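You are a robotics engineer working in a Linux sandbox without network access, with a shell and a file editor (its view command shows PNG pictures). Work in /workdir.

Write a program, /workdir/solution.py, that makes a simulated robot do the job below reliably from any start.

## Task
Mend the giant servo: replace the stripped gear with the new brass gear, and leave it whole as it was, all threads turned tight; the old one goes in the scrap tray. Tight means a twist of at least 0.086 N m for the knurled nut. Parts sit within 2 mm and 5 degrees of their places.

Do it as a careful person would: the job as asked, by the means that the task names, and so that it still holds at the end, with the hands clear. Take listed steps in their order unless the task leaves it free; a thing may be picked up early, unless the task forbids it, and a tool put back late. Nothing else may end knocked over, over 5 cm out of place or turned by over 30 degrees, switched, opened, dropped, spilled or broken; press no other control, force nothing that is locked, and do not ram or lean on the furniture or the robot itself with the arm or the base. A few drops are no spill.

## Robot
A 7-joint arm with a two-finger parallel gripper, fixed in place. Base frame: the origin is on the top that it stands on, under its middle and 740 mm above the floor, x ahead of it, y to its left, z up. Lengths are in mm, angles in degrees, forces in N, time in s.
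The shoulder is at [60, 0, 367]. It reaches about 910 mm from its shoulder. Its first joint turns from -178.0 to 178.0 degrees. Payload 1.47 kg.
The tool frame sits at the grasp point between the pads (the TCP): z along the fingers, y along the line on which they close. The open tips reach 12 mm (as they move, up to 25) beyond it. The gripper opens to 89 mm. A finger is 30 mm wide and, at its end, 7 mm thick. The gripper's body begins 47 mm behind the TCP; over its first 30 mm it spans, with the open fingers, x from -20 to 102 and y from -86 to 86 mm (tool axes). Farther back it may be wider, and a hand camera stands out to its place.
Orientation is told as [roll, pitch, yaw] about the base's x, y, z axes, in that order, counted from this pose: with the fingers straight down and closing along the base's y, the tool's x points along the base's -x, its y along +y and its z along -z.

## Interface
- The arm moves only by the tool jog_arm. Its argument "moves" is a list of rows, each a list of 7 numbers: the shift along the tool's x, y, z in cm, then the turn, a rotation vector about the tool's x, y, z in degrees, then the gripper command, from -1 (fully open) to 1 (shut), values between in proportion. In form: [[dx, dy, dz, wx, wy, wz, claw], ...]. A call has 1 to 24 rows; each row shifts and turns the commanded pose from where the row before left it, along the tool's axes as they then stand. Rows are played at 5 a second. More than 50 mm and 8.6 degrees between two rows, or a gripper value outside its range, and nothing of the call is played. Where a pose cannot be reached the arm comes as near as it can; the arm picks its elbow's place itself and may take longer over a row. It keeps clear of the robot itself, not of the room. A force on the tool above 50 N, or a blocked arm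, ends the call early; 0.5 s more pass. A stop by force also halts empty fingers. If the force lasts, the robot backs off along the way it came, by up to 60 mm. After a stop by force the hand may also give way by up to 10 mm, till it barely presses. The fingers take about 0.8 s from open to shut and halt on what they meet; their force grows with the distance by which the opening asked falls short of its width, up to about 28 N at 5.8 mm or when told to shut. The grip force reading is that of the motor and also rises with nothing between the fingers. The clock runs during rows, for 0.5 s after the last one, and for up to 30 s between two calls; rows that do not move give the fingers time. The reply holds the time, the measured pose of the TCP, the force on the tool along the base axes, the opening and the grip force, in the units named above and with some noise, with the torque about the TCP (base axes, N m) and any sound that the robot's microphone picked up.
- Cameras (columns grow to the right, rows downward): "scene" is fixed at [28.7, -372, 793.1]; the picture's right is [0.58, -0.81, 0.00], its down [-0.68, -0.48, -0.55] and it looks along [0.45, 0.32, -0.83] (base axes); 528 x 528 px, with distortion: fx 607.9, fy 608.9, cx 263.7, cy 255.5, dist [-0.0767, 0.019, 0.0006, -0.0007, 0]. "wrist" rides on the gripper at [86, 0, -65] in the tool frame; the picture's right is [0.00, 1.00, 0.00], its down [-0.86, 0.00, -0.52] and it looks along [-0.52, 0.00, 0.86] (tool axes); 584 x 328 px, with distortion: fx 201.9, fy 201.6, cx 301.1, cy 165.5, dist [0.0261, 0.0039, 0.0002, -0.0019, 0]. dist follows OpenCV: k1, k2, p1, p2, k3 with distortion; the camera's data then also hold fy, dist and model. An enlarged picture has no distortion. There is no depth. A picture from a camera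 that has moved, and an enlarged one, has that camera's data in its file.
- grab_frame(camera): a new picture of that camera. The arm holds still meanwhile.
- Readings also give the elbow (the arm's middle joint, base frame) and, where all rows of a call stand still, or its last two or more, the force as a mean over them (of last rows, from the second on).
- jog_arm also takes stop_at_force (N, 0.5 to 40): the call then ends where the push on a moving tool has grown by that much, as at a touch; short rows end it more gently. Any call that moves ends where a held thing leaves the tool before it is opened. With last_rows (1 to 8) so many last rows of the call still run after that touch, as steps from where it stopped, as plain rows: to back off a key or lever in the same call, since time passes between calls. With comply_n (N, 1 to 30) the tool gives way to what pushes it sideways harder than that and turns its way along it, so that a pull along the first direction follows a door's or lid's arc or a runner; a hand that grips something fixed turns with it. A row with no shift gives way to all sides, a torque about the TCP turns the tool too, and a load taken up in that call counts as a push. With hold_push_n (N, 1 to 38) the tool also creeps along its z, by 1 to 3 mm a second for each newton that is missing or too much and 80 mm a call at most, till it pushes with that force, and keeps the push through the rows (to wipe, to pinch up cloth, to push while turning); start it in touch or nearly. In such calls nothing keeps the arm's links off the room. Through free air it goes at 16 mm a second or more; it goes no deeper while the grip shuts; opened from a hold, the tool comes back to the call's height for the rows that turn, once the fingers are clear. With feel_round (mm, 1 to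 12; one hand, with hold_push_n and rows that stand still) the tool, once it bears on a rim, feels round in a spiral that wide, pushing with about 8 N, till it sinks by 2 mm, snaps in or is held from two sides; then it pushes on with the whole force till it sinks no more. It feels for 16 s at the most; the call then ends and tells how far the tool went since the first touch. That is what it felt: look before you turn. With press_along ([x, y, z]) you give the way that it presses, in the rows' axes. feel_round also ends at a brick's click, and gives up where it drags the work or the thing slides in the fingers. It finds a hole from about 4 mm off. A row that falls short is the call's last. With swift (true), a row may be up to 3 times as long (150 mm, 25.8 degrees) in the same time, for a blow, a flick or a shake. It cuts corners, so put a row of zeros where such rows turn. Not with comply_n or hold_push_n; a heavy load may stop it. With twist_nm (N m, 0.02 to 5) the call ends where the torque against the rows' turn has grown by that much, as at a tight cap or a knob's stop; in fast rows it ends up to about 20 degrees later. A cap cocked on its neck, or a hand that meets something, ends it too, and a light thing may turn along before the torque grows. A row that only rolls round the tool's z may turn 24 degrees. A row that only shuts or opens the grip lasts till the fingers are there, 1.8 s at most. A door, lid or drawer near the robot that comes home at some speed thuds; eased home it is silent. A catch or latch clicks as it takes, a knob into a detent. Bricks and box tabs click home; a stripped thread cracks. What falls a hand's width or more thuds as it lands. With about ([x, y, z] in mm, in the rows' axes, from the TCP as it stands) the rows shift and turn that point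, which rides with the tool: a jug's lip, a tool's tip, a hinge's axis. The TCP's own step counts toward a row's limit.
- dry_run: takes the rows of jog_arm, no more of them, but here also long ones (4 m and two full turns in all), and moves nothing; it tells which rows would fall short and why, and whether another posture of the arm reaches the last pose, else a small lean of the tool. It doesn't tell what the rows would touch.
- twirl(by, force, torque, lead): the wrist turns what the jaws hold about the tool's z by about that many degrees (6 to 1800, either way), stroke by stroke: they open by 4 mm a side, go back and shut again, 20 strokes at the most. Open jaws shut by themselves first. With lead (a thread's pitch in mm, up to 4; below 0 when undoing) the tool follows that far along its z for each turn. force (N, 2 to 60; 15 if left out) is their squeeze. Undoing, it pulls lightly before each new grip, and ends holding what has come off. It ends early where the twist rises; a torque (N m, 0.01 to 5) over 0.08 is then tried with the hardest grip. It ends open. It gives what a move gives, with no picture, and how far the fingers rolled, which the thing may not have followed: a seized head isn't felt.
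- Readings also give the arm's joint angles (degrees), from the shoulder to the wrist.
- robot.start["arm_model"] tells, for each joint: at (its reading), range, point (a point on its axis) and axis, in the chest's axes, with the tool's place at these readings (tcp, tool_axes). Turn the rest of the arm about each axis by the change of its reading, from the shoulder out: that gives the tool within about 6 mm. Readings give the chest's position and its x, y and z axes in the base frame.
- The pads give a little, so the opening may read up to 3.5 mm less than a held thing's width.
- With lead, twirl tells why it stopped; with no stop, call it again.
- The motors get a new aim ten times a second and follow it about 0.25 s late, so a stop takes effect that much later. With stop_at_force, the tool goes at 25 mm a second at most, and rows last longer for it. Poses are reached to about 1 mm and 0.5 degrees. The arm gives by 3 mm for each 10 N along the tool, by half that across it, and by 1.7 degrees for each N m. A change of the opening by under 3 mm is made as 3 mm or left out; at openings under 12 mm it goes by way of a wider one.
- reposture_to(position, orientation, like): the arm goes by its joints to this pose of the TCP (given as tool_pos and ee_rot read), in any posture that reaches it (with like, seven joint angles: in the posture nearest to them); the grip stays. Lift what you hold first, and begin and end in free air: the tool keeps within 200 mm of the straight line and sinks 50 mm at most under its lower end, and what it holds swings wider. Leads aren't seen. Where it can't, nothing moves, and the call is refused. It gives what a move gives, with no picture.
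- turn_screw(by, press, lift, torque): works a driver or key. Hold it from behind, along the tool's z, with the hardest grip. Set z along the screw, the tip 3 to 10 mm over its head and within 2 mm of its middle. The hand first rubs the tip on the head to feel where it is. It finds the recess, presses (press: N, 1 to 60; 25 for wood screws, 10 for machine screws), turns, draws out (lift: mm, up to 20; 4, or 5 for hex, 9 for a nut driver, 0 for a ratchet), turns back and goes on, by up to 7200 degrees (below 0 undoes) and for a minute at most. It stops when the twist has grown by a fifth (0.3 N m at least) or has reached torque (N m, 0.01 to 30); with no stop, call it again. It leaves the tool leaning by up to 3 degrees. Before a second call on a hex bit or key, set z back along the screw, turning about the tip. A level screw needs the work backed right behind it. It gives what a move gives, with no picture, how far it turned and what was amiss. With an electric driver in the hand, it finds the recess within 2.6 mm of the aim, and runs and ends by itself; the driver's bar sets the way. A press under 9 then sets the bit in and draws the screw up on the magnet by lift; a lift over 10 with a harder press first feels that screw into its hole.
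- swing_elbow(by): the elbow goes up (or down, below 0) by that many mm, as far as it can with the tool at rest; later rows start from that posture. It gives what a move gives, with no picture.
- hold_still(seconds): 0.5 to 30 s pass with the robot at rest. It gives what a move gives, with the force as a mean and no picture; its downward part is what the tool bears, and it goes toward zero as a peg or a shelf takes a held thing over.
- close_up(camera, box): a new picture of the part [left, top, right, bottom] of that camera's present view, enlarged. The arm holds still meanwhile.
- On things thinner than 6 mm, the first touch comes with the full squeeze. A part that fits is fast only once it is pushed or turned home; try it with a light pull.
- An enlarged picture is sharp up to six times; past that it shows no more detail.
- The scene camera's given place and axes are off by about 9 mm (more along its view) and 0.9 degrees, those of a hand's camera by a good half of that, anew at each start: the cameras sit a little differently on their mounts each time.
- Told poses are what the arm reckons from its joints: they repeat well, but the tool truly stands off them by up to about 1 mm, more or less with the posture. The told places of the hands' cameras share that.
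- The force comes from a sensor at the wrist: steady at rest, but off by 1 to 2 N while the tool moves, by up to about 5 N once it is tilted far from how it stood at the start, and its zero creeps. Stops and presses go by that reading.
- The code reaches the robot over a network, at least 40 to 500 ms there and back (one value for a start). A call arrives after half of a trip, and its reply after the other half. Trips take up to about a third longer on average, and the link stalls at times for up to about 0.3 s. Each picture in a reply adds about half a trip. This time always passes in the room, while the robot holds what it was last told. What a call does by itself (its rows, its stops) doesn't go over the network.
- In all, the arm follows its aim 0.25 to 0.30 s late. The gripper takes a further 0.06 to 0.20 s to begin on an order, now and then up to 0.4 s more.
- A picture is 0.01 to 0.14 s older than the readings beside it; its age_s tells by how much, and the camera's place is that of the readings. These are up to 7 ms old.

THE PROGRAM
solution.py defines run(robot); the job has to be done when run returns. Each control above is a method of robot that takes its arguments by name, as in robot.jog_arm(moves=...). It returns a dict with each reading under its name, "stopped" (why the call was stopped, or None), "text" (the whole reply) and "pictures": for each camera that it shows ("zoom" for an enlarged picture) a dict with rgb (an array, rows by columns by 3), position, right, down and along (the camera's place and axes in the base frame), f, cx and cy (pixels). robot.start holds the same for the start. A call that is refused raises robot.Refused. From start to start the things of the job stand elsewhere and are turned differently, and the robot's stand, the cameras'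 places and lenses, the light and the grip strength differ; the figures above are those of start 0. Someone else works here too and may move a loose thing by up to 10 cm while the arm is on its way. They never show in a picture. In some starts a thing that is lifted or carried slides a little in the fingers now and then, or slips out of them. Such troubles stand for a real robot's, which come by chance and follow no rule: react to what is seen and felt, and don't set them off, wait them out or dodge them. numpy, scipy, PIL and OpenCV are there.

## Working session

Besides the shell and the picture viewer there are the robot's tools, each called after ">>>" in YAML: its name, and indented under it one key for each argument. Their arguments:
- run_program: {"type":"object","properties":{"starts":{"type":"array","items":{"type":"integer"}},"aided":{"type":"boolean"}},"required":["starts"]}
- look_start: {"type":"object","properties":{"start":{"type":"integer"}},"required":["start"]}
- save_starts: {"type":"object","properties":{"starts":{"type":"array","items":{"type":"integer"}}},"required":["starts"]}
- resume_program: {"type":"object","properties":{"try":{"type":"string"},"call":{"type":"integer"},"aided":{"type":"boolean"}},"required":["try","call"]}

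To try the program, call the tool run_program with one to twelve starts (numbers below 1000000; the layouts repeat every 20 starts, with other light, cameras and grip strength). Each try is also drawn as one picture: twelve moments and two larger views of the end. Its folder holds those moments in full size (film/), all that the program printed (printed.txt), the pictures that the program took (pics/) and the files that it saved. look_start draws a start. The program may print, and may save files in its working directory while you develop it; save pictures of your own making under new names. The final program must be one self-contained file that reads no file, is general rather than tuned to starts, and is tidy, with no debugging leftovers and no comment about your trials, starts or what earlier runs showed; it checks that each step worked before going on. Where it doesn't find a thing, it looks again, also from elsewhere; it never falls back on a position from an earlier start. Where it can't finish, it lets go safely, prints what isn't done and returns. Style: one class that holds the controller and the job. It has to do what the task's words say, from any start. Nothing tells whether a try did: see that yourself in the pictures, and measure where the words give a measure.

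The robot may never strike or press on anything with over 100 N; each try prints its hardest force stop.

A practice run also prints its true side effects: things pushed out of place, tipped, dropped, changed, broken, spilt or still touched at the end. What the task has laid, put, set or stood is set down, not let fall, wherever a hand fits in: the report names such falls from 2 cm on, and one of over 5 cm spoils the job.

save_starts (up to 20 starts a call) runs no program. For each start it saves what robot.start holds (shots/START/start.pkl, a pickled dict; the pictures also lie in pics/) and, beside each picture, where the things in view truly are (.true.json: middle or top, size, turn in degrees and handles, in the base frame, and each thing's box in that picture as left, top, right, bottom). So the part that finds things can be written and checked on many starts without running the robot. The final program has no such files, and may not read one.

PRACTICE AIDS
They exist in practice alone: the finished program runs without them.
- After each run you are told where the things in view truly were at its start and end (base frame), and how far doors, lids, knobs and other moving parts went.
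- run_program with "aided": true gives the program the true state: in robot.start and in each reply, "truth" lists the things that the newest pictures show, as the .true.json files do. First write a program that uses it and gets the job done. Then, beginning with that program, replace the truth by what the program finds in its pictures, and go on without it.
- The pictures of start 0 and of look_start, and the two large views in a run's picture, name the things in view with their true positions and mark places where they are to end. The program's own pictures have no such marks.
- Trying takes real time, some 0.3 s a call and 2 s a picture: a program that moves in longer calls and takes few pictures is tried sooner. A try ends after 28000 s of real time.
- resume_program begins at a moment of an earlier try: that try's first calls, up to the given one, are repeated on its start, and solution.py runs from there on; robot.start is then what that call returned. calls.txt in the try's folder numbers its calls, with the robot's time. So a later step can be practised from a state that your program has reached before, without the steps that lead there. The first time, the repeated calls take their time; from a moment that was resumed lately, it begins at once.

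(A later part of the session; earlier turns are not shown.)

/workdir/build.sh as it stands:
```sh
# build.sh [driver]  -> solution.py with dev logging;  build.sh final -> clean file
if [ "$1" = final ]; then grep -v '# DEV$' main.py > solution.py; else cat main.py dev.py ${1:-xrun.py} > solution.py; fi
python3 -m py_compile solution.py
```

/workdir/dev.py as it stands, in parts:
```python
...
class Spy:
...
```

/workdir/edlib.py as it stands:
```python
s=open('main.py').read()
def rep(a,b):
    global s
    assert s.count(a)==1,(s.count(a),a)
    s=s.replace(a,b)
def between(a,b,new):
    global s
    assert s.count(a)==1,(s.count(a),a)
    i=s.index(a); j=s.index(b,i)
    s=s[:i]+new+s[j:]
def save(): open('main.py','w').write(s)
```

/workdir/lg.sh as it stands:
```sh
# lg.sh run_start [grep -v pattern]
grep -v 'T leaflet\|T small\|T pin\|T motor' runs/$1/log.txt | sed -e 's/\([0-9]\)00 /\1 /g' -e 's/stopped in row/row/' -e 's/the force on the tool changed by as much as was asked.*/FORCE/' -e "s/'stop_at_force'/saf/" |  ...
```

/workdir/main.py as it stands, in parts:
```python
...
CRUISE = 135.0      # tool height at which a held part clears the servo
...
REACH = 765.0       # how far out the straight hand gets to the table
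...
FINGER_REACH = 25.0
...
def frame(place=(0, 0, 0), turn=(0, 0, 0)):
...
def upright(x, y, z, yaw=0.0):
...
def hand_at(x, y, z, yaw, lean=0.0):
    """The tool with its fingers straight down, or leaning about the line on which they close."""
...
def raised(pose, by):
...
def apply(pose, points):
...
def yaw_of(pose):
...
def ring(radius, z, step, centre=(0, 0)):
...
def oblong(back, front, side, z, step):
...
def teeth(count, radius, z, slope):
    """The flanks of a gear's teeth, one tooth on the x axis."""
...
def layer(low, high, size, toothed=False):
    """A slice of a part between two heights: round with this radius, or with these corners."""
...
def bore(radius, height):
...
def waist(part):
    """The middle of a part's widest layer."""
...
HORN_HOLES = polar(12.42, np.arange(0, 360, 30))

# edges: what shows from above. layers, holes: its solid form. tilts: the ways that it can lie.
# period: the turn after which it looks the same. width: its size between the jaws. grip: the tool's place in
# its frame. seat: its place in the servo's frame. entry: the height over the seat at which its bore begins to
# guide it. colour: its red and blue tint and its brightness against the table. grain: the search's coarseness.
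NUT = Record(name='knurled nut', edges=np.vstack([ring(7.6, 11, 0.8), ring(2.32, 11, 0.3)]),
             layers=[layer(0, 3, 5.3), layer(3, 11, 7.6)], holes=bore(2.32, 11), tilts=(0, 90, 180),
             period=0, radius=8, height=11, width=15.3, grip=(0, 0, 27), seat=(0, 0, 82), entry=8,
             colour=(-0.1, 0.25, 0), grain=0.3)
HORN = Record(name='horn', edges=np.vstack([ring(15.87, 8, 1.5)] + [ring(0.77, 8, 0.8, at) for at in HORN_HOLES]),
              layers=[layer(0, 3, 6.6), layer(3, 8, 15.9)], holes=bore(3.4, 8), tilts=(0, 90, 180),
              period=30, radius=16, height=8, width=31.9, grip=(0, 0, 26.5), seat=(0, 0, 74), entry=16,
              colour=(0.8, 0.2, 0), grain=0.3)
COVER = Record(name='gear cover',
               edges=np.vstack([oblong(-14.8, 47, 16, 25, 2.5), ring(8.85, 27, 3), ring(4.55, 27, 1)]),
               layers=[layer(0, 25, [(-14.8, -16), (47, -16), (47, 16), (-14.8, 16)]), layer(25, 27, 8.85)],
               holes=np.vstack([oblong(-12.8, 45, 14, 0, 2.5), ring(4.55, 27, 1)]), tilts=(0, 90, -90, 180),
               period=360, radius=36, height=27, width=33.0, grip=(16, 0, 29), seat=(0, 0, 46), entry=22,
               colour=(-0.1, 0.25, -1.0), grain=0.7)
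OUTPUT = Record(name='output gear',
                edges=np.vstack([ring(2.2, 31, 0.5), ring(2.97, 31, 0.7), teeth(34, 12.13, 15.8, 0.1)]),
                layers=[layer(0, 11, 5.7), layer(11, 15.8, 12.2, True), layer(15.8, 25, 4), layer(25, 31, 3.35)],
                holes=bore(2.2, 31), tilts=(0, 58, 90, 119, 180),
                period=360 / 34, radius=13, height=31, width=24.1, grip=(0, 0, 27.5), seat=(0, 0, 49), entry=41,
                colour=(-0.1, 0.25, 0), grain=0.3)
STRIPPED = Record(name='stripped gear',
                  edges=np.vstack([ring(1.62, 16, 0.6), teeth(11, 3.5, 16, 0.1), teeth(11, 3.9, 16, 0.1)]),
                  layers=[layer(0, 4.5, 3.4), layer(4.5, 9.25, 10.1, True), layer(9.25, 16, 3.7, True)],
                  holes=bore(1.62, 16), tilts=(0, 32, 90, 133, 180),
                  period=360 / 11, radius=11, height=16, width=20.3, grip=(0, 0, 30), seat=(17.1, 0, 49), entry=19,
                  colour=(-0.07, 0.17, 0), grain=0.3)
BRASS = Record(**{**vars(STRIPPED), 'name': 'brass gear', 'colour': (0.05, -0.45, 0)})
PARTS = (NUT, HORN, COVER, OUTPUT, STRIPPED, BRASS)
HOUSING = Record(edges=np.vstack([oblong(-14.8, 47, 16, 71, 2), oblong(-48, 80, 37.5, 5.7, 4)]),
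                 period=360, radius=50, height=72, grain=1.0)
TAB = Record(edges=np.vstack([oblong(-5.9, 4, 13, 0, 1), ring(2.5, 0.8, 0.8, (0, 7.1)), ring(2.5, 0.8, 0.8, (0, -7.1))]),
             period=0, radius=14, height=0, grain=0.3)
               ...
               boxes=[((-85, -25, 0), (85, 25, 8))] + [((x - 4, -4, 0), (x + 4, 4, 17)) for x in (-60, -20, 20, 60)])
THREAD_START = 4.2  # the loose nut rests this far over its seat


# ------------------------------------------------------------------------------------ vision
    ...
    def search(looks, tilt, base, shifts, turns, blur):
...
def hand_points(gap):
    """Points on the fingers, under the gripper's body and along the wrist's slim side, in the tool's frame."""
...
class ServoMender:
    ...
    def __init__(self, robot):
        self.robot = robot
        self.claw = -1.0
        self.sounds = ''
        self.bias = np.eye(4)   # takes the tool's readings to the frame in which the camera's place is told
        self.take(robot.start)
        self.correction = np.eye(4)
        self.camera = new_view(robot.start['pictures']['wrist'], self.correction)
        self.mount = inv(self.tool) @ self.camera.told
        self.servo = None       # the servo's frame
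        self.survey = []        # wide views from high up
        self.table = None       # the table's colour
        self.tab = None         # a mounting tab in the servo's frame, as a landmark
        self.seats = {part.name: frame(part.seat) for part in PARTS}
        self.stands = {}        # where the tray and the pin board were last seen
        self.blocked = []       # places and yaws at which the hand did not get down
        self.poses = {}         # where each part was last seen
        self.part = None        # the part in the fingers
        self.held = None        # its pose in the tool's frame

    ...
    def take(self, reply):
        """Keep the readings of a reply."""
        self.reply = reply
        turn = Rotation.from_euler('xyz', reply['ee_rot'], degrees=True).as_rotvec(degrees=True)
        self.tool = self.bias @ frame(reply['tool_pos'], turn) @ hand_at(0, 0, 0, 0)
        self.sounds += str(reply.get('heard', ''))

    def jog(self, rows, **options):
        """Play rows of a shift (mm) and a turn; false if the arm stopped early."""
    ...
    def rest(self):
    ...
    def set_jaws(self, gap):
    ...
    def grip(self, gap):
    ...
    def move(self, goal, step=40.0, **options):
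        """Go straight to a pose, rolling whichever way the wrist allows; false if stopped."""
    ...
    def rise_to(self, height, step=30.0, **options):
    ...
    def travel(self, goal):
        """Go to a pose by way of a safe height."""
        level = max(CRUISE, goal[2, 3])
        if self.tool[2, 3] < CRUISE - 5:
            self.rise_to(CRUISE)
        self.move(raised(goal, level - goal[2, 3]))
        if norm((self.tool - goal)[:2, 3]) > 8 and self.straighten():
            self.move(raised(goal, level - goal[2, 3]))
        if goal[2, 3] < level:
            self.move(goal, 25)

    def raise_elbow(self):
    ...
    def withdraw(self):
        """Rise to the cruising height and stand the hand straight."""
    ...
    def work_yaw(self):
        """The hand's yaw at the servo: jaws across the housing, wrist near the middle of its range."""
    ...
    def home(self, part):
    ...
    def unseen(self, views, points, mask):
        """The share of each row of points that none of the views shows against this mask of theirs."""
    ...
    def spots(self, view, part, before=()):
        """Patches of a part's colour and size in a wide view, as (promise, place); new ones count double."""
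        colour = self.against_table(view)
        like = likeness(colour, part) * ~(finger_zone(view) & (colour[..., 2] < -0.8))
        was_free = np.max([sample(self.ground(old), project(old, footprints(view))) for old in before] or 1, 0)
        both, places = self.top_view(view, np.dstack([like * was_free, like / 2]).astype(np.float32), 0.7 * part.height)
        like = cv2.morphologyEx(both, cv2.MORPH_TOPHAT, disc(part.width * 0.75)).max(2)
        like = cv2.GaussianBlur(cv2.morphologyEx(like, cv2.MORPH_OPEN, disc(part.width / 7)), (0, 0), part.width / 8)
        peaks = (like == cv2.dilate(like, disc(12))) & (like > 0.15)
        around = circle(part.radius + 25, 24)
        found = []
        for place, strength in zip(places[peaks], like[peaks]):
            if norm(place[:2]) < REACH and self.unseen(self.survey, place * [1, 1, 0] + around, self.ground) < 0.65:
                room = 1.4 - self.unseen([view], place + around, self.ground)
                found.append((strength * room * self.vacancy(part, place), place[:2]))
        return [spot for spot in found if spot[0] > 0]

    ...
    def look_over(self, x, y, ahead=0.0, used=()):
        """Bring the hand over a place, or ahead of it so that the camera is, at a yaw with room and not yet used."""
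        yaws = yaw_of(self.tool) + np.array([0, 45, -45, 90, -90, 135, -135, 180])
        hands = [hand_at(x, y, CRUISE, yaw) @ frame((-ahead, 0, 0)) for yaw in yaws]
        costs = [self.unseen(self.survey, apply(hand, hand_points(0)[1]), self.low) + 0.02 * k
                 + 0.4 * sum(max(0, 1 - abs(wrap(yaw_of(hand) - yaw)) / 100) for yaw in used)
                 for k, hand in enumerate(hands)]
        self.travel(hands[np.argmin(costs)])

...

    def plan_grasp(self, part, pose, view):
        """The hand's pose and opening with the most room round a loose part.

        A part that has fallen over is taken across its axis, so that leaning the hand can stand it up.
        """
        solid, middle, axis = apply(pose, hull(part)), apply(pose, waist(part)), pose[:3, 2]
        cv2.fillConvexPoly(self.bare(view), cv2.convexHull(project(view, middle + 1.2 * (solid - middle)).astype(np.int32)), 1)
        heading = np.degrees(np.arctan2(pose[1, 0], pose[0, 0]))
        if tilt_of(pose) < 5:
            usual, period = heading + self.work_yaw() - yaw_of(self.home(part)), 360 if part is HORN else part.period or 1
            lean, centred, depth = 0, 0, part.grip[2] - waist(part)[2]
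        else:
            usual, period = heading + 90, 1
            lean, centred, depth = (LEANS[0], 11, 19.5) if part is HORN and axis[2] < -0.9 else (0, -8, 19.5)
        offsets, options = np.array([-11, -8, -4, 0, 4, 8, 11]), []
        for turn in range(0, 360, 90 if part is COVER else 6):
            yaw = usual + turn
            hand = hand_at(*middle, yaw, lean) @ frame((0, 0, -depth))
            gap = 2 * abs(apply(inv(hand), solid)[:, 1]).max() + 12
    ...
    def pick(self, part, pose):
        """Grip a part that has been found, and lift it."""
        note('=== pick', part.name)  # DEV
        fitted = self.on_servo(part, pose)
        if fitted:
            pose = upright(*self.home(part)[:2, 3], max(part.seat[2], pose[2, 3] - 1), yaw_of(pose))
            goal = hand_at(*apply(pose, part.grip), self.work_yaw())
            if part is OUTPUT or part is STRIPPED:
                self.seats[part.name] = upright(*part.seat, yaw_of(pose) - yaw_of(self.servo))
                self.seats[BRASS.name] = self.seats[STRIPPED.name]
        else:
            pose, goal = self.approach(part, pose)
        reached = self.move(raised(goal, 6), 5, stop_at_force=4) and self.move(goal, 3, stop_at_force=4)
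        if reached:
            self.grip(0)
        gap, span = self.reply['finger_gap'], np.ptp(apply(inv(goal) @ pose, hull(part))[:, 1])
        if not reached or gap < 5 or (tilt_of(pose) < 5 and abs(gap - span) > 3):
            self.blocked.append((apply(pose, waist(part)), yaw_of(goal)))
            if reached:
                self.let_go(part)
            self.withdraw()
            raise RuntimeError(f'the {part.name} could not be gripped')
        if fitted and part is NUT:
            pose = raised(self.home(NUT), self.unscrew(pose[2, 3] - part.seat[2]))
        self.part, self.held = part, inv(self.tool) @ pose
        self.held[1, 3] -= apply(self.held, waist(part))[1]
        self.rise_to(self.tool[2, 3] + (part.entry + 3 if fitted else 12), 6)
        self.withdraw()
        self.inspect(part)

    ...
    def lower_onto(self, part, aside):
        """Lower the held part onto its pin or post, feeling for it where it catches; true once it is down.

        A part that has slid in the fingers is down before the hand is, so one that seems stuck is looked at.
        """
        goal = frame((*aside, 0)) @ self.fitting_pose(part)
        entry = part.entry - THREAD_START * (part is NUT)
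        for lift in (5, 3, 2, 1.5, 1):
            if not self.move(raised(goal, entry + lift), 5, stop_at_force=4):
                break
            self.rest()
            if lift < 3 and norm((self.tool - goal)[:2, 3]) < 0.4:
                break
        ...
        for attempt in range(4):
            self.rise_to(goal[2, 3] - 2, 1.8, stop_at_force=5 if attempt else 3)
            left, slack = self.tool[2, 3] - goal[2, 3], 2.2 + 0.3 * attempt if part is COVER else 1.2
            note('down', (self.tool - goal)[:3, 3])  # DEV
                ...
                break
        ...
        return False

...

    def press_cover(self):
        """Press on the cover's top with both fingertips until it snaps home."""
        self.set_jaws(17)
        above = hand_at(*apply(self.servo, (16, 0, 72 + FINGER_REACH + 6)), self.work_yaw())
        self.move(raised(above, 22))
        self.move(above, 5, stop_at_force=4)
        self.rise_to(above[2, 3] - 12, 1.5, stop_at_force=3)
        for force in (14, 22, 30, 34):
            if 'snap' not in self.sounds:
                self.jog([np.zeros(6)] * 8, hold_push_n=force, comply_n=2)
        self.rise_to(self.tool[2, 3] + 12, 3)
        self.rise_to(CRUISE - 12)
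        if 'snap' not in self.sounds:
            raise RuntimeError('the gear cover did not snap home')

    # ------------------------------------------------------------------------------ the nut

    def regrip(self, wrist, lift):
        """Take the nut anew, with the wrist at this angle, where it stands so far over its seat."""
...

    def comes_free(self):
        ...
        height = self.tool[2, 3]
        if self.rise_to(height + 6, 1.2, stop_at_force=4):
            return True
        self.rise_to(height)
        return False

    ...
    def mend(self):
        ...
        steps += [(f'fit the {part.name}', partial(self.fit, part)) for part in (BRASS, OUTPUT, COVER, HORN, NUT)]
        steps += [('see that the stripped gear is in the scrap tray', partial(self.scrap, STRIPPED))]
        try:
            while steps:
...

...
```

```bash
cd /workdir && cat > snd.py <<'E'
import re,glob,sys,collections
C=collections.Counter()
for f in sorted(glob.glob('runs/0[2-9]*/log.txt')):
    if f[5:8]<sys.argv[1]: continue
    step='';out=[];n=collections.Counter()
    for l in open(f):
        if l.startswith('=== pick'): p=l.split()[2]; n[p]+=1; step=p+str(n[p])
        m=re.search(r"'heard': '(.*?)'",l)
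        if m: out.append(step+':'+m[1]); C[step+':'+m[1]]+=1
    if out!=['gear1:pop','gear2:snap']: print(f[5:-8],out[:10])
print(C.most_common(4))
E
python3 snd.py 029 | cut -c1-200
```

```text
029_start61 ['gear1:pop', 'gear1:thud', 'gear3:snap']
029_start65 ['gear1:pop']
029_start68 ['gear1:pop', 'gear3:snap']
029_start69 ['gear1:pop']
031_start65 []
032_start72 ['gear1:pop', 'brass1:thud', 'gear2:snap']
032_start73 ['knurled1:thud', 'gear1:pop', 'gear2:snap', 'gear2:pop']
032_start74 ['gear1:pop', 'gear2:snap', 'gear2:pop', 'gear2:snap']
032_start77 ['gear1:pop']
033_start85 []
033_start86 ['gear1:pop', 'gear1:thud']
033_start91 ['gear1:pop', 'gear3:snap']
033_start92 ['gear1:pop', 'gear3:snap']
033_start93 ['gear1:pop', 'gear2:snap', 'gear2:pop']
033_start97 ['gear1:pop', 'gear2:snap', 'knurled3:thud']
033_start98 ['gear1:pop', 'stripped1:thud', 'gear2:snap']
034_start22 ['gear1:pop']
034_start24 ['gear1:pop', 'gear1:thud', 'gear4:snap']
034_start25 ['gear1:pop', 'gear2:snap', 'knurled3:thud']
034_start26 ['knurled1:thud', 'gear1:pop', 'brass1:thud', 'gear2:snap']
034_start96 ['gear1:pop', 'stripped1:thud', 'gear2:snap']
035_start26 ['gear1:pop', 'gear2:snap', 'gear2:pop', 'knurled2:thud', 'knurled6:thud']
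035_start28 ['knurled1:thud, thud']
035_start31 ['knurled1:thud', 'gear1:pop', 'gear2:snap']
035_start33 ['gear1:pop', 'gear2:snap', 'gear2:pop']
035_start34 ['gear1:pop', 'gear2:snap', 'gear2:pop', 'gear2:snap']
035_start39 ['gear1:pop', 'gear3:snap']
035_start91 ['gear1:pop']
[('gear1:pop', 58), ('gear2:snap', 48), ('gear2:pop', 6), ('gear3:snap', 5)]
```

```bash
cd /workdir && cat > edit10.py <<'E'
from edlib import *
rep("""        self.sounds = ''
        self.bias""","""        self.latched = True     # whether the cover was last heard to snap home rather than to pop off
        self.bias""")
rep("""        self.sounds += str(reply.get('heard', ''))
""","""        heard = str(reply.get('heard', ''))
        if 'snap' in heard or 'pop' in heard:
            self.latched = heard.rfind('snap') > heard.rfind('pop')
""")
rep("""            self.sounds = ''
            try:""","""            try:""")
between('''    def press_cover(self):''','''    # ------------------------------------------------------------------------------ the nut''','''    def press_cover(self):
        """Press on the cover's top, with a fingertip on each side of its boss, until it snaps home."""
        self.set_jaws(21)
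        above = hand_at(*apply(self.servo, (18, 0, 72 + FINGER_REACH + 6)), self.work_yaw())
        self.move(raised(above, 22))
        self.move(above, 5, stop_at_force=4)
        self.rise_to(above[2, 3] - 12, 1.5, stop_at_force=3)
        for force in (14, 22, 30, 34):
            if not self.latched:
                self.jog([np.zeros(6)] * 8, hold_push_n=force, comply_n=2)
        self.jog([np.zeros(6)] * 8, hold_push_n=2, comply_n=1)
        self.rise_to(self.tool[2, 3] + 4, 2)
        self.grip(COVER.width + 12)
        self.rise_to(CRUISE - 12)
        if not self.latched:
            raise RuntimeError('the gear cover did not snap home')

''')
# deeper, offset grip on the small gears; higher grip on the nut
rep("width=15.3, grip=(0, 0, 27)","width=15.3, grip=(0, 0, 28)")
rep("width=20.3, grip=(0, 0, 30)","width=20.3, grip=(0, 0, 28.5)")
rep('''THREAD_START = 4.2  # the loose nut rests this far over its seat
''','''THREAD_START = 4.2  # the loose nut rests this far over its seat
SETBACK = 8         # a small gear is gripped this far toward the post, so that the fingers miss the motor gear
''')
rep('''            pose = upright(*self.home(part)[:2, 3], max(part.seat[2], pose[2, 3] - 1), yaw_of(pose))
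            goal = hand_at(*apply(pose, part.grip), self.work_yaw())
''','''            height = part.seat[2] if pose[2, 3] < part.seat[2] + 3 else pose[2, 3] - 0.5
            pose = upright(*self.home(part)[:2, 3], height, yaw_of(pose))
            goal = hand_at(*apply(pose, part.grip), self.work_yaw()) @ frame((-self.off_centre(part), 0, 0))
''')
rep('''    def plan_grasp(self''','''    def off_centre(self, part):
        """Where along the tool's x an upright part is best held."""
        return SETBACK * (hand_at(0, 0, 0, self.work_yaw())[:, 0] @ self.servo[:, 0]) * (part.seat[0] > 0)

    def plan_grasp(self''')
rep("lean, centred, depth = 0, 0, part.grip[2] - waist(part)[2]","lean, centred, depth = 0, self.off_centre(part), part.grip[2] - waist(part)[2]")
rep("2.2 + 0.3 * attempt if part is COVER else 1.2","2.2 + 0.3 * attempt if part in (COVER, BRASS) else 1.2")
rep('''        if self.rise_to(height + 6, 1.2, stop_at_force=4):
            return True
''','''        if self.rise_to(height + 6, 1.2, stop_at_force=4) or self.tool[2, 3] > height + 2:
            return True
''')
# careful search
rep('''            if norm(place[:2]) < REACH and self.unseen(self.survey, place * [1, 1, 0] + around, self.ground) < 0.65:
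''','''            ground, low = (self.unseen(self.survey, place * [1, 1, 0] + around, mask) for mask in (self.ground, self.low))
            if norm(place[:2]) < REACH and ground < 0.65 and low < 0.3:
''')
rep("costs = [self.unseen(self.survey, apply(hand, hand_points(0)[1]), self.low) + 0.02 * k","costs = [2 * self.unseen(self.survey, apply(hand, hand_points(0)[1]), self.low) + 0.02 * k")
rep('''        if goal[2, 3] < level:
            self.move(goal, 25)
''','''        if goal[2, 3] < level and not self.move(goal, 5, stop_at_force=6):
            self.blocked.append((goal[:3, 3], yaw_of(goal)))
            self.withdraw()
            raise RuntimeError('the hand met something on its way down')
''')
save()
E
python3 edit10.py && grep -n "part in (\|is BRASS\|is STRIPPED" main.py; grep -n ' 504.4\| 503.1\| 506.3' runs/035_start26/calls.txt | cut -c1-120;  grep -n '405.5\|404.3' runs/035_start33/calls.txt | cut -c1-120; grep '^servo\|^align' runs/035_start26/log.txt runs/035_start33/log.txt
```

```text
1052:            if part is OUTPUT or part is STRIPPED:
1228:            left, slack = self.tool[2, 3] - goal[2, 3], 2.2 + 0.3 * attempt if part in (COVER, BRASS) else 1.2
1367:        steps += [(f'take off the {part.name}', partial(self.take_off, part)) for part in (NUT, HORN, COVER, OUTPUT)]
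1369:        steps += [(f'fit the {part.name}', partial(self.fit, part)) for part in (BRASS, OUTPUT, COVER, HORN, NUT)]
277:277 503.1 s jog_arm
278:278 504.4 s jog_arm
280:280 506.3 s jog_arm
258:258 404.3 s jog_arm
259:259 405.5 s jog_arm
260:260 405.5 s close_up
runs/035_start26/log.txt:align [86.17, -0.06, -65.86, 0.04, -0.87]
runs/035_start26/log.txt:servo [614.03 46.76 0.00 | -0.4 t0.0] 0.645
runs/035_start33/log.txt:align [86.37, -0.09, -65.88, 0.68, 0.21]
runs/035_start33/log.txt:servo [49.49 -614.55 0.00 | -90.6 t0.0] 0.651
```

```bash
cd /workdir && cat > edit11.py <<'E'
from edlib import *
rep('''SETBACK = 8         # a small gear is gripped this far toward the post, so that the fingers miss the motor gear
''','')
between('''# edges: what shows from above.''','''BRASS = Record''','''# edges: what shows from above. layers, holes: its solid form. tilts: the ways that it can lie.
# period: the turn after which it looks the same. width: its size between the jaws.
# grip: the tool's place in its frame. offset: how far toward the post the hand keeps, to miss the motor gear.
# seat: its place in the servo's frame. entry: the height over the seat at which its bore begins to guide it.
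# slack: the height over the seat at which it may be let go.
# colour: its red and blue tint and its brightness against the table. grain: the search's coarseness.
NUT = Record(
    name='knurled nut', edges=np.vstack([ring(7.6, 11, 0.8), ring(2.32, 11, 0.3)]),
    layers=[layer(0, 3, 5.3), layer(3, 11, 7.6)], holes=bore(2.32, 11), tilts=(0, 90, 180),
    period=0, radius=8, height=11, width=15.3, grip=(0, 0, 28), offset=0,
    seat=(0, 0, 82), entry=8, slack=1.2, colour=(-0.1, 0.25, 0), grain=0.3)
HORN = Record(
    name='horn', edges=np.vstack([ring(15.87, 8, 1.5)] + [ring(0.77, 8, 0.8, at) for at in HORN_HOLES]),
    layers=[layer(0, 3, 6.6), layer(3, 8, 15.9)], holes=bore(3.4, 8), tilts=(0, 90, 180),
    period=30, radius=16, height=8, width=31.9, grip=(0, 0, 26.5), offset=0,
    seat=(0, 0, 74), entry=16, slack=1.2, colour=(0.8, 0.2, 0), grain=0.3)
COVER = Record(
    name='gear cover', edges=np.vstack([oblong(-14.8, 47, 16, 25, 2.5), ring(8.85, 27, 3), ring(4.55, 27, 1)]),
    layers=[layer(0, 25, [(-14.8, -16), (47, -16), (47, 16), (-14.8, 16)]), layer(25, 27, 8.85)],
    holes=np.vstack([oblong(-12.8, 45, 14, 0, 2.5), ring(4.55, 27, 1)]), tilts=(0, 90, -90, 180),
    period=360, radius=36, height=27, width=33.0, grip=(16, 0, 29), offset=0,
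    seat=(0, 0, 46), entry=22, slack=2.2, colour=(-0.1, 0.25, -1.0), grain=0.7)
OUTPUT = Record(
    name='output gear', edges=np.vstack([ring(2.2, 31, 0.5), ring(2.97, 31, 0.7), teeth(34, 12.13, 15.8, 0.1)]),
    layers=[layer(0, 11, 5.7), layer(11, 15.8, 12.2, True), layer(15.8, 25, 4), layer(25, 31, 3.35)],
    holes=bore(2.2, 31), tilts=(0, 58, 90, 119, 180),
    period=360 / 34, radius=13, height=31, width=24.1, grip=(0, 0, 27.5), offset=0,
    seat=(0, 0, 49), entry=41, slack=1.2, colour=(-0.1, 0.25, 0), grain=0.3)
STRIPPED = Record(
    name='stripped gear', edges=np.vstack([ring(1.62, 16, 0.6), teeth(11, 3.5, 16, 0.1), teeth(11, 3.9, 16, 0.1)]),
    layers=[layer(0, 4.5, 3.4), layer(4.5, 9.25, 10.1, True), layer(9.25, 16, 3.7, True)],
    holes=bore(1.62, 16), tilts=(0, 32, 90, 133, 180),
    period=360 / 11, radius=11, height=16, width=20.3, grip=(0, 0, 28.5), offset=8,
    seat=(17.1, 0, 49), entry=19, slack=2.2, colour=(-0.07, 0.17, 0), grain=0.3)
''')
rep("return SETBACK * (hand_at(0, 0, 0, self.work_yaw())[:, 0] @ self.servo[:, 0]) * (part.seat[0] > 0)",
    "return part.offset * hand_at(0, 0, 0, self.work_yaw())[:, 0] @ self.servo[:, 0]")
rep("2.2 + 0.3 * attempt if part in (COVER, BRASS) else 1.2","part.slack + 0.3 * attempt")
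rep("self.latched = True     #","self.latched = False    #")
rep('''        steps += [('see that the stripped gear is in the scrap tray', partial(self.scrap, STRIPPED))]
''','''        steps += [('see that the stripped gear is in the scrap tray', partial(self.scrap, STRIPPED)),
                  ('leave the gear cover latched', lambda: self.latched)]
''')
save()
E
python3 edit11.py && cat > p1.py <<'E'

def run(robot):
    m = object.__new__(ServoMender)
    m.robot = Spy(robot); m.claw = -1.0; m.latched = False; m.part = None; m.blocked = []
    x, y, _ = robot.start['tool_pos']
    if y > -100: m.bias = frame((0.04, -0.87, 0)); m.servo = upright(614.03, 46.76, 0, -0.4)
    else: m.bias = frame((0.68, 0.21, 0)); m.servo = upright(49.49, -614.55, 0, -90.6)
    m.take(robot.start)
    m.press_cover()
    m.rest()
E
bash build.sh p1.py
```

```text
(no output)
```

>>> resume_program:
  try: "035_start26"
  call: 278
  aided: true

```text
start 26: the program ran to its end; ended at 521 s after 10 calls; force stops 0; side effects: none; picture: runs/036_start26/film.png
truly, at the start (base frame, mm): brass gear middle [569.0, -91.0, 8.0], turned -110.0 degrees; round servo horn middle [614.0, 48.0, 78.0], turned 0.0 degrees; gear cover middle [630.0, 48.0, 60.0], turned 0.0 degrees; knurled nut middle [614.0, 48.0, 87.0], turned 0.0 degrees; scrap tray top [630.0, 248.0, 4.0], turned 0.0 degrees; pin board middle [420.0, 58.0, 9.0], turned 0.0 degrees
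truly, at the end (base frame, mm): output gear middle [614.0, 48.0, 65.0], turned 92.0 degrees; round servo horn middle [510.0, 133.0, 4.0], turned 84.0 degrees; gear cover middle [630.0, 48.0, 60.0], turned 0.0 degrees; stripped gear middle [626.0, 248.0, 12.0], turned -90.0 degrees; scrap tray top [630.0, 248.0, 4.0], turned 0.0 degrees; scrap tray middle [630.0, 248.0, 13.0], turned 0.0 degrees; pin board middle [420.0, 58.0, 9.0], turned 0.0 degrees; small battery light middle [930.0, 68.0, 50.0], turned 98.0 degrees; leaflet middle [603.0, 414.0, 133.0], turned 2.0 degrees
```

>>> resume_program:
  try: "035_start33"
  call: 259
  aided: true

```text
start 33: the program ran to its end; ended at 421 s after 10 calls; force stops 0; side effects: none; picture: runs/037_start33/film.png
truly, at the start (base frame, mm): brass gear middle [-45.0, -590.0, 8.0], turned 96.0 degrees; round servo horn middle [48.0, -614.0, 78.0], turned -90.0 degrees; gear cover middle [48.0, -630.0, 60.0], turned -90.0 degrees; knurled nut middle [48.0, -614.0, 87.0], turned -90.0 degrees; scrap tray top [248.0, -630.0, 4.0], turned -90.0 degrees; pin board middle [58.0, -420.0, 9.0], turned -90.0 degrees
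truly, at the end (base frame, mm): output gear middle [48.0, -614.0, 65.0], turned -144.0 degrees; round servo horn middle [158.0, -450.0, 4.0], turned 178.0 degrees; gear cover middle [48.0, -630.0, 60.0], turned -90.0 degrees; knurled nut middle [170.0, -522.0, 6.0], turned -67.0 degrees; stripped gear middle [249.0, -628.0, 12.0], turned -180.0 degrees; scrap tray top [248.0, -630.0, 4.0], turned -90.0 degrees; scrap tray middle [248.0, -630.0, 13.0], turned -90.0 degrees; pin board middle [58.0, -420.0, 9.0], turned -90.0 degrees; small battery light middle [68.0, -930.0, 50.0], turned 8.0 degrees; leaflet middle [412.0, -622.0, 133.0], turned -87.0 degrees
```

```bash
cd /workdir && for r in 036_start26 037_start33; do bash lg.sh $r 200 | grep -v 'T output\|T round\|T scrap\|T knurl\|T strip' | sed -e 's/J7.* E [0-9.]*//'; done
```

```text
        T brass gear [631.0, 48.0, 57.0] 171.0 0
        T gear cover [630.0, 48.0, 61.0] 0.0 0
    #1 505.9 jog 1  [632.3, 47.7, 125.4] [0.1, -0.1, 179.8] F [-0.5, -0.1, -0.1] Tz 0.0 gap 21.2 0.0    
    #2 507.6 jog 5 {saf: 4} [631.7, 47.7, 102.2] [-0.4, 0.0, 179.3] F [-0.2, -0.3, 0.7] Tz 0.0 gap 21.2 0.1    
    #3 509.3 jog 8 {saf: 3} [631.9, 47.8, 99.0] [-0.3, 0.0, 179.4] F [-0.6, 0.3, 1.0] Tz -0.010 gap 21.2 0.0   row 5: FORCE
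    #4 511.7 jog 8 {'hold_push_n': 14, 'comply_n': 2} [632.1, 48.0, 98.6] [-0.1, 0.0, 179.2] F [-3.58, -0.23, 12.23] Tz -0.030 gap 21.2 1.1    
    #5 514.0 jog 8 {'hold_push_n': 22, 'comply_n': 2} [632.2, 47.9, 97.6] [0.0, -0.3, 179.1] F [-3.24, 0.02, 20.06] Tz -0.020 gap 21.6 1.3  {'heard': 'snap'}  
        T gear cover [630.0, 48.0, 60.0] 0.0 0
    #6 516.4 jog 8 {'hold_push_n': 2, 'comply_n': 1} [628.8, 47.8, 97.9] [-0.1, -0.5, 179.1] F [1.42, -0.14, 5.2] Tz -0.020 gap 21.2 0.1    
    #7 517.5 jog 2  [627.9, 48.0, 99.9] [-0.1, -0.7, 179.1] F [-0.4, 0.1, 0.2] Tz -0.010 gap 21.2 0.1    
    #8 518.8 jog 1  [627.7, 47.9, 101.1] [-0.1, -0.7, 179.1] F [-0.43, 0.17, 0.27] Tz -0.010 gap 45.2 0.1    
    #9 519.8 jog 1  [627.5, 48.1, 122.9] [-0.1, -0.7, 179.1] F [-0.3, 0.2, 0.0] Tz -0.010 gap 45.2 0.0    
    #10 521.0 hol 0 {'seconds': 0.5} [627.9, 47.8, 122.9] [-0.1, -0.7, 179.1] F [-0.16, 0.03, 0.01] Tz -0.010 gap 45.2 0.2    
        T brass gear [48.0, -631.0, 57.0] 139.0 0
        T gear cover [48.0, -630.0, 61.0] -90.0 0
    #1 406.8 jog 1  [48.7, -632.3, 124.5] [0.1, 0.2, 89.4] F [-0.3, -0.3, 0.5] Tz -0.010 gap 21.1 0.1    
    #2 408.4 jog 5 {saf: 4} [48.8, -633.2, 103.6] [-0.2, -0.3, 89.4] F [0.0, 0.2, 0.4] Tz 0.0 gap 21.1 0.0    
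    #3 410.4 jog 9 {saf: 3} [48.7, -633.3, 98.5] [-0.2, -0.2, 89.4] F [-0.5, 0.1, 1.2] Tz -0.010 gap 21.1 0.0   row 7: FORCE
    #4 412.6 jog 8 {'hold_push_n': 14, 'comply_n': 2} [48.9, -633.5, 98.1] [0.0, -0.2, 89.4] F [-0.3, 3.22, 11.78] Tz -0.010 gap 21.1 0.4    
    #5 414.8 jog 8 {'hold_push_n': 22, 'comply_n': 2} [48.6, -633.1, 96.9] [-0.2, -0.1, 89.4] F [-0.19, 3.23, 20.15] Tz 0.0 gap 21.6 1.9  {'heard': 'snap'}  
        T gear cover [48.0, -630.0, 60.0] -90.0 0
    #6 417.0 jog 8 {'hold_push_n': 2, 'comply_n': 1} [49.2, -629.6, 97.4] [0.0, -0.3, 89.5] F [-0.3, -1.94, 5.66] Tz 0.0 gap 21.1 0.0    
    #7 418.0 jog 2  [48.3, -628.1, 99.8] [0.0, -0.3, 89.5] F [0.0, -0.1, 0.2] Tz -0.010 gap 21.1 0.1    
    #8 419.2 jog 1  [48.3, -628.2, 99.8] [0.0, -0.3, 89.5] F [0.09, 0.0, 0.26] Tz -0.010 gap 45.1 0.1    
    #9 420.0 jog 1  [48.8, -628.1, 121.7] [0.0, -0.4, 89.5] F [-0.4, 0.1, 0.4] Tz -0.010 gap 45.1 0.1    
    #10 421.1 hol 0 {'seconds': 0.5} [48.9, -628.0, 123.4] [0.0, -0.3, 89.5] F [-0.17, -0.18, 0.28] Tz -0.010 gap 45.1 0.1    
```

```bash
cd /workdir && bash lg.sh 035_start26 170 | awk '/=== pick knurled/{n++} n>=2' | grep 'T knurled\|SETBACK\|^examine\|^plan\|^near\|^set down\|^stood\|^in hand\|^down\|FORCE\|gap [0-4]\.' | sed -e 's/F \[.*\] Tz.*gap/gap/' | awk '/T knurled/{t=$0; next} {if (t) print t; t=""; print}' | cut -c1-150 | head -90
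```

```text
plan [449.79 153.85 0.00 | -121.9 t0.0] hand [449.79 153.85 27.00 | -1.9 t180.0] middle in hand [0.0, 0.0, 20.0] gap 27.2 cost 0.002
near [450.16 153.79 0.00 | -121.9 t0.0] 0.989
        T knurled nut [451.0, 154.0, 113.0] 22.0 1
in hand knurled nut was [-0.47, -0.01, 27.3] now [-0.9, 0.03, 27.3] yaw 0.0 0.710 full [-1.53, -0.09, 27.88] [0.55, -0.0, 0.96] 0.734
    #337 609.3 jog 22  [545.0, 93.3, 134.8] [0.0, -0.1, -104.4] gap 0.0 23.1 J7 -72.1 E 617.0 {'heard': 'thud'} row 13: the held thing left t
        T knurled nut [531.0, 127.0, 6.0] 68.0 180
SETBACK the knurled nut slipped out of the fingers
examine knurled nut [557.12 80.39 7.00 | 135.7 t0.0] 0.146 lie [560.11 83.03 16.60 | -173.0 t90.0] 0.029
examine knurled nut [530.41 124.69 0.00 | -0.0 t0.0] 0.618 lie [530.37 122.54 18.00 | -180.0 t180.0] 0.809
examine3 knurled nut [530.81 126.29 10.00 | -180.0 t180.0] [530.81, 126.29, 3.0] 0.825 [89.6, -0.5, 134.6]
plan [530.81 126.29 10.00 | -180.0 t180.0] hand [531.64 134.25 25.50 | -96.0 t180.0] middle in hand [-8.0, 0.0, 22.5] gap 27.117 cost 0.162
    #356 649.6 jog 2 {saf: 4} [531.5, 135.8, 26.5] [0.2, 0.1, -95.7] gap 26.9 0.1 J7 -86.3 E 560.9  row 2: FORCE
SETBACK the knurled nut could not be gripped
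examine knurled nut [530.61 124.87 0.00 | -180.0 t0.0] 0.655 lie [530.41 123.09 17.00 | -180.0 t180.0] 0.804
examine3 knurled nut [531.01 126.27 10.00 | -180.0 t180.0] [531.01, 126.27, 3.0] 0.795 [84.5, -5.8, 129.3]
plan [531.01 126.27 10.00 | -180.0 t180.0] hand [523.18 124.61 25.50 | 12.0 t180.0] middle in hand [-8.0, 0.0, 22.5] gap 27.179 cost 0.157
    #368 675.3 jog 3 {saf: 4} [523.4, 125.7, 26.1] [-0.2, -0.2, 12.0] gap 26.9 0.1 J7 138.4 E 502.2  row 3: FORCE
SETBACK the knurled nut could not be gripped
examine knurled nut [530.24 124.87 0.00 | -180.0 t0.0] 0.554 lie [530.01 124.27 15.00 | -180.0 t180.0] 0.908
examine3 knurled nut [531.24 125.87 11.00 | -180.0 t180.0] [531.24, 125.87, 4.0] 0.874 [57.2, 147.2, 12.3]
plan [531.24 125.87 11.00 | -180.0 t180.0] hand [523.63 128.34 26.50 | -18.0 t180.0] middle in hand [-8.0, 0.0, 22.5] gap 27.179 cost 0.043
        T knurled nut [498.0, 243.0, 12.0] -8.0 113
    #396 731.9 jog 9 {saf: 2.5} [498.4, 228.0, 27.7] [0.1, 67.7, -96.0] gap 16.0 27.9 J7 -168.4 E 506.0  row 4: FORCE
        T knurled nut [499.0, 243.0, 10.0] -8.0 113
set down [499.66 238.30 13.78 | 91.1 t112.5] lean 68.0 landing 25.221 [-9.7, 52.3, 14.5, 117.9, 88.8, 55.8, -168.4]
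        T knurled nut [501.0, 240.0, 7.0] -7.0 90
examine knurled nut [496.72 239.61 0.00 | 91.1 t0.0] 0.335 lie [500.46 234.07 5.60 | 173.0 t90.0] 0.651
examine3 knurled nut [500.04 233.16 8.60 | 173.0 t90.0] [500.89, 240.11, 8.6] 0.5 [39.4, 84.3, -50.9]
plan [500.04 233.16 8.60 | 173.0 t90.0] hand [499.92 232.17 28.10 | 83.0 t180.0] middle in hand [-8.0, 0.0, 19.5] gap 27.2 cost 1.493
        T knurled nut [501.0, 239.0, 116.0] -7.0 90
    #422 780.1 jog 12  [458.7, 197.3, 134.9] [-0.1, 0.1, 128.2] gap 0.0 22.9 J7 62.9 E 630.2 {'heard': 'thud'} row 6: the held thing left the to
        T knurled nut [353.0, 206.0, 7.0] -140.0 47
SETBACK the knurled nut slipped out of the fingers
examine knurled nut [445.88 190.12 0.00 | 154.8 t0.0] 0.054 lie [441.19 198.26 9.60 | 22.0 t90.0] -0.076
examine knurled nut [355.92 205.97 0.00 | -0.0 t0.0] 0.609 lie [355.37 205.14 -2.00 | -0.0 t0.0] 0.485
examine3 knurled nut [351.52 206.57 -2.00 | -0.0 t0.0] [351.52, 206.57, 5.0] 0.147 [-135.0, -45.1, 89.7]
stood [351.2, 204.78, -7.4] 0 3
plan [351.20 204.78 0.00 | -0.0 t0.0] hand [351.20 204.78 27.00 | 90.0 t180.0] middle in hand [0.0, 0.0, 20.0] gap 27.2 cost 0.000
near [349.49 201.83 0.00 | -0.0 t0.0] 0.157
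SETBACK the knurled nut is not where it was seen
examine knurled nut [357.81 205.96 0.00 | -0.0 t0.0] 0.4 lie [357.20 206.58 -2.00 | -0.0 t0.0] 0.399
examine3 knurled nut [353.20 204.18 -1.00 | -0.0 t0.0] [353.2, 204.18, 6.0] 0.198 [135.0, -90.4, -0.3]
stood [357.52, 206.32, -1.0] 0 1
examine knurled nut [412.69 315.30 0.00 | -0.0 t0.0] 0.237 lie [419.71 320.03 5.60 | -116.0 t90.0] 0.300
examine3 knurled nut [412.05 310.45 16.60 | 172.0 t90.0] [413.03, 317.38, 16.6] 0.079 [44.4, 134.9, -0.4]
examine knurled nut [350.15 212.87 7.00 | -0.0 t0.0] 0.275 lie [362.13 201.97 5.60 | -97.0 t90.0] 0.276
examine3 knurled nut [358.18 203.82 3.00 | -0.0 t0.0] [358.18, 203.82, 10.0] 0.282 [-90.4, 179.3, 89.6]
stood [358.27, 203.73, 3.0] 0 1
plan [358.27 203.73 0.00 | -0.0 t0.0] hand [358.27 203.73 27.00 | 90.0 t180.0] middle in hand [0.0, 0.0, 20.0] gap 27.2 cost 0.000
near [354.39 203.06 0.00 | -0.0 t0.0] 0.173
SETBACK the knurled nut is not where it was seen
examine knurled nut [351.67 199.37 7.00 | -0.0 t0.0] 0.278 lie [355.33 201.88 13.60 | -67.0 t90.0] 0.212
examine3 knurled nut [356.89 205.14 0.00 | -0.0 t0.0] [356.89, 205.14, 7.0] 0.264 [89.9, -89.9, 179.8]
stood [357.21, 205.19, -0.0] 0 1
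plan [357.21 205.19 0.00 | -0.0 t0.0] hand [357.21 205.19 27.00 | 150.0 t180.0] middle in hand [-0.0, 0.0, 20.0] gap 27.2 cost 0.037
near [357.62 205.26 0.00 | -0.0 t0.0] 0.302
        T knurled nut [353.0, 208.0, 115.0] -138.0 44
in hand knurled nut was [-0.57, 0.01, 27.1] now [0.15, -2.17, 27.1] yaw 0.0 0.253 full [-5.45, 1.76, 24.34] [-14.95, -32.21, -16.37] 0.577
        T knurled nut [542.0, 174.0, 18.0] 0.0 26
    #501 931.8 jog 10 {saf: 2.5} [546.4, 167.9, 30.8] [0.0, 31.0, -55.6] gap 17.7 28.1 J7 -136.4 E 523.1  row 7: FORCE
        T knurled nut [543.0, 174.0, 11.0] 0.0 26
set down [543.45 174.52 7.13 | 168.1 t18.7] lean 30.662 landing 30.185 [-1.4, 48.4, 12.1, 101.7, 25.1, 48.0, -136.4]
        T knurled nut [541.0, 173.0, 6.0] 7.0 0
examine knurled nut [540.83 172.31 0.00 | 168.1 t0.0] 0.949 lie [540.62 171.42 2.00 | -0.0 t0.0] 0.795
stood [540.65, 171.66, 1.13] 0 2
plan [540.65 171.66 0.00 | 168.1 t0.0] hand [540.65 171.66 27.00 | 48.1 t180.0] middle in hand [0.0, 0.0, 20.0] gap 27.2 cost 0.016
near [541.38 172.48 0.00 | 168.1 t0.0] 0.953
        T knurled nut [541.0, 173.0, 114.0] 8.0 3
in hand knurled nut was [-0.08, 0.04, 27.1] now [-0.36, 0.25, 27.1] yaw 0.0 0.836 full [-0.4, -0.29, 27.13] [2.82, -0.02, -1.87] 1.025
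        T knurled nut [614.0, 48.0, 113.0] 139.0 0
in hand knurled nut was [-0.4, -0.29, 27.13] now [-0.44, -0.23, 27.13] yaw 0.0 0.940 full [-0.56, -0.28, 27.21] [0.23, 0.04, -3.14] 0.966
        T knurled nut [614.0, 47.0, 97.0] 139.0 0
    #536 977.3 jog 4 {saf: 3} [614.2, 48.4, 112.9] [2.5, -0.2, 179.6] gap 16.0 27.7 J7 -3.7 E 574.0  row 4: FORCE
        T knurled nut [614.0, 48.0, 92.0] 139.0 0
down [-0.21, 0.27, -0.41]
        T knurled nut [614.0, 48.0, 87.0] 97.0 0
examine stripped gear [626.50 246.00 7.00 | -77.7 t0.0] 0.925 lie [627.17 245.06 9.00 | -0.0 t0.0] 0.422
stood [625.65, 247.6, 3.43] 4 2
```

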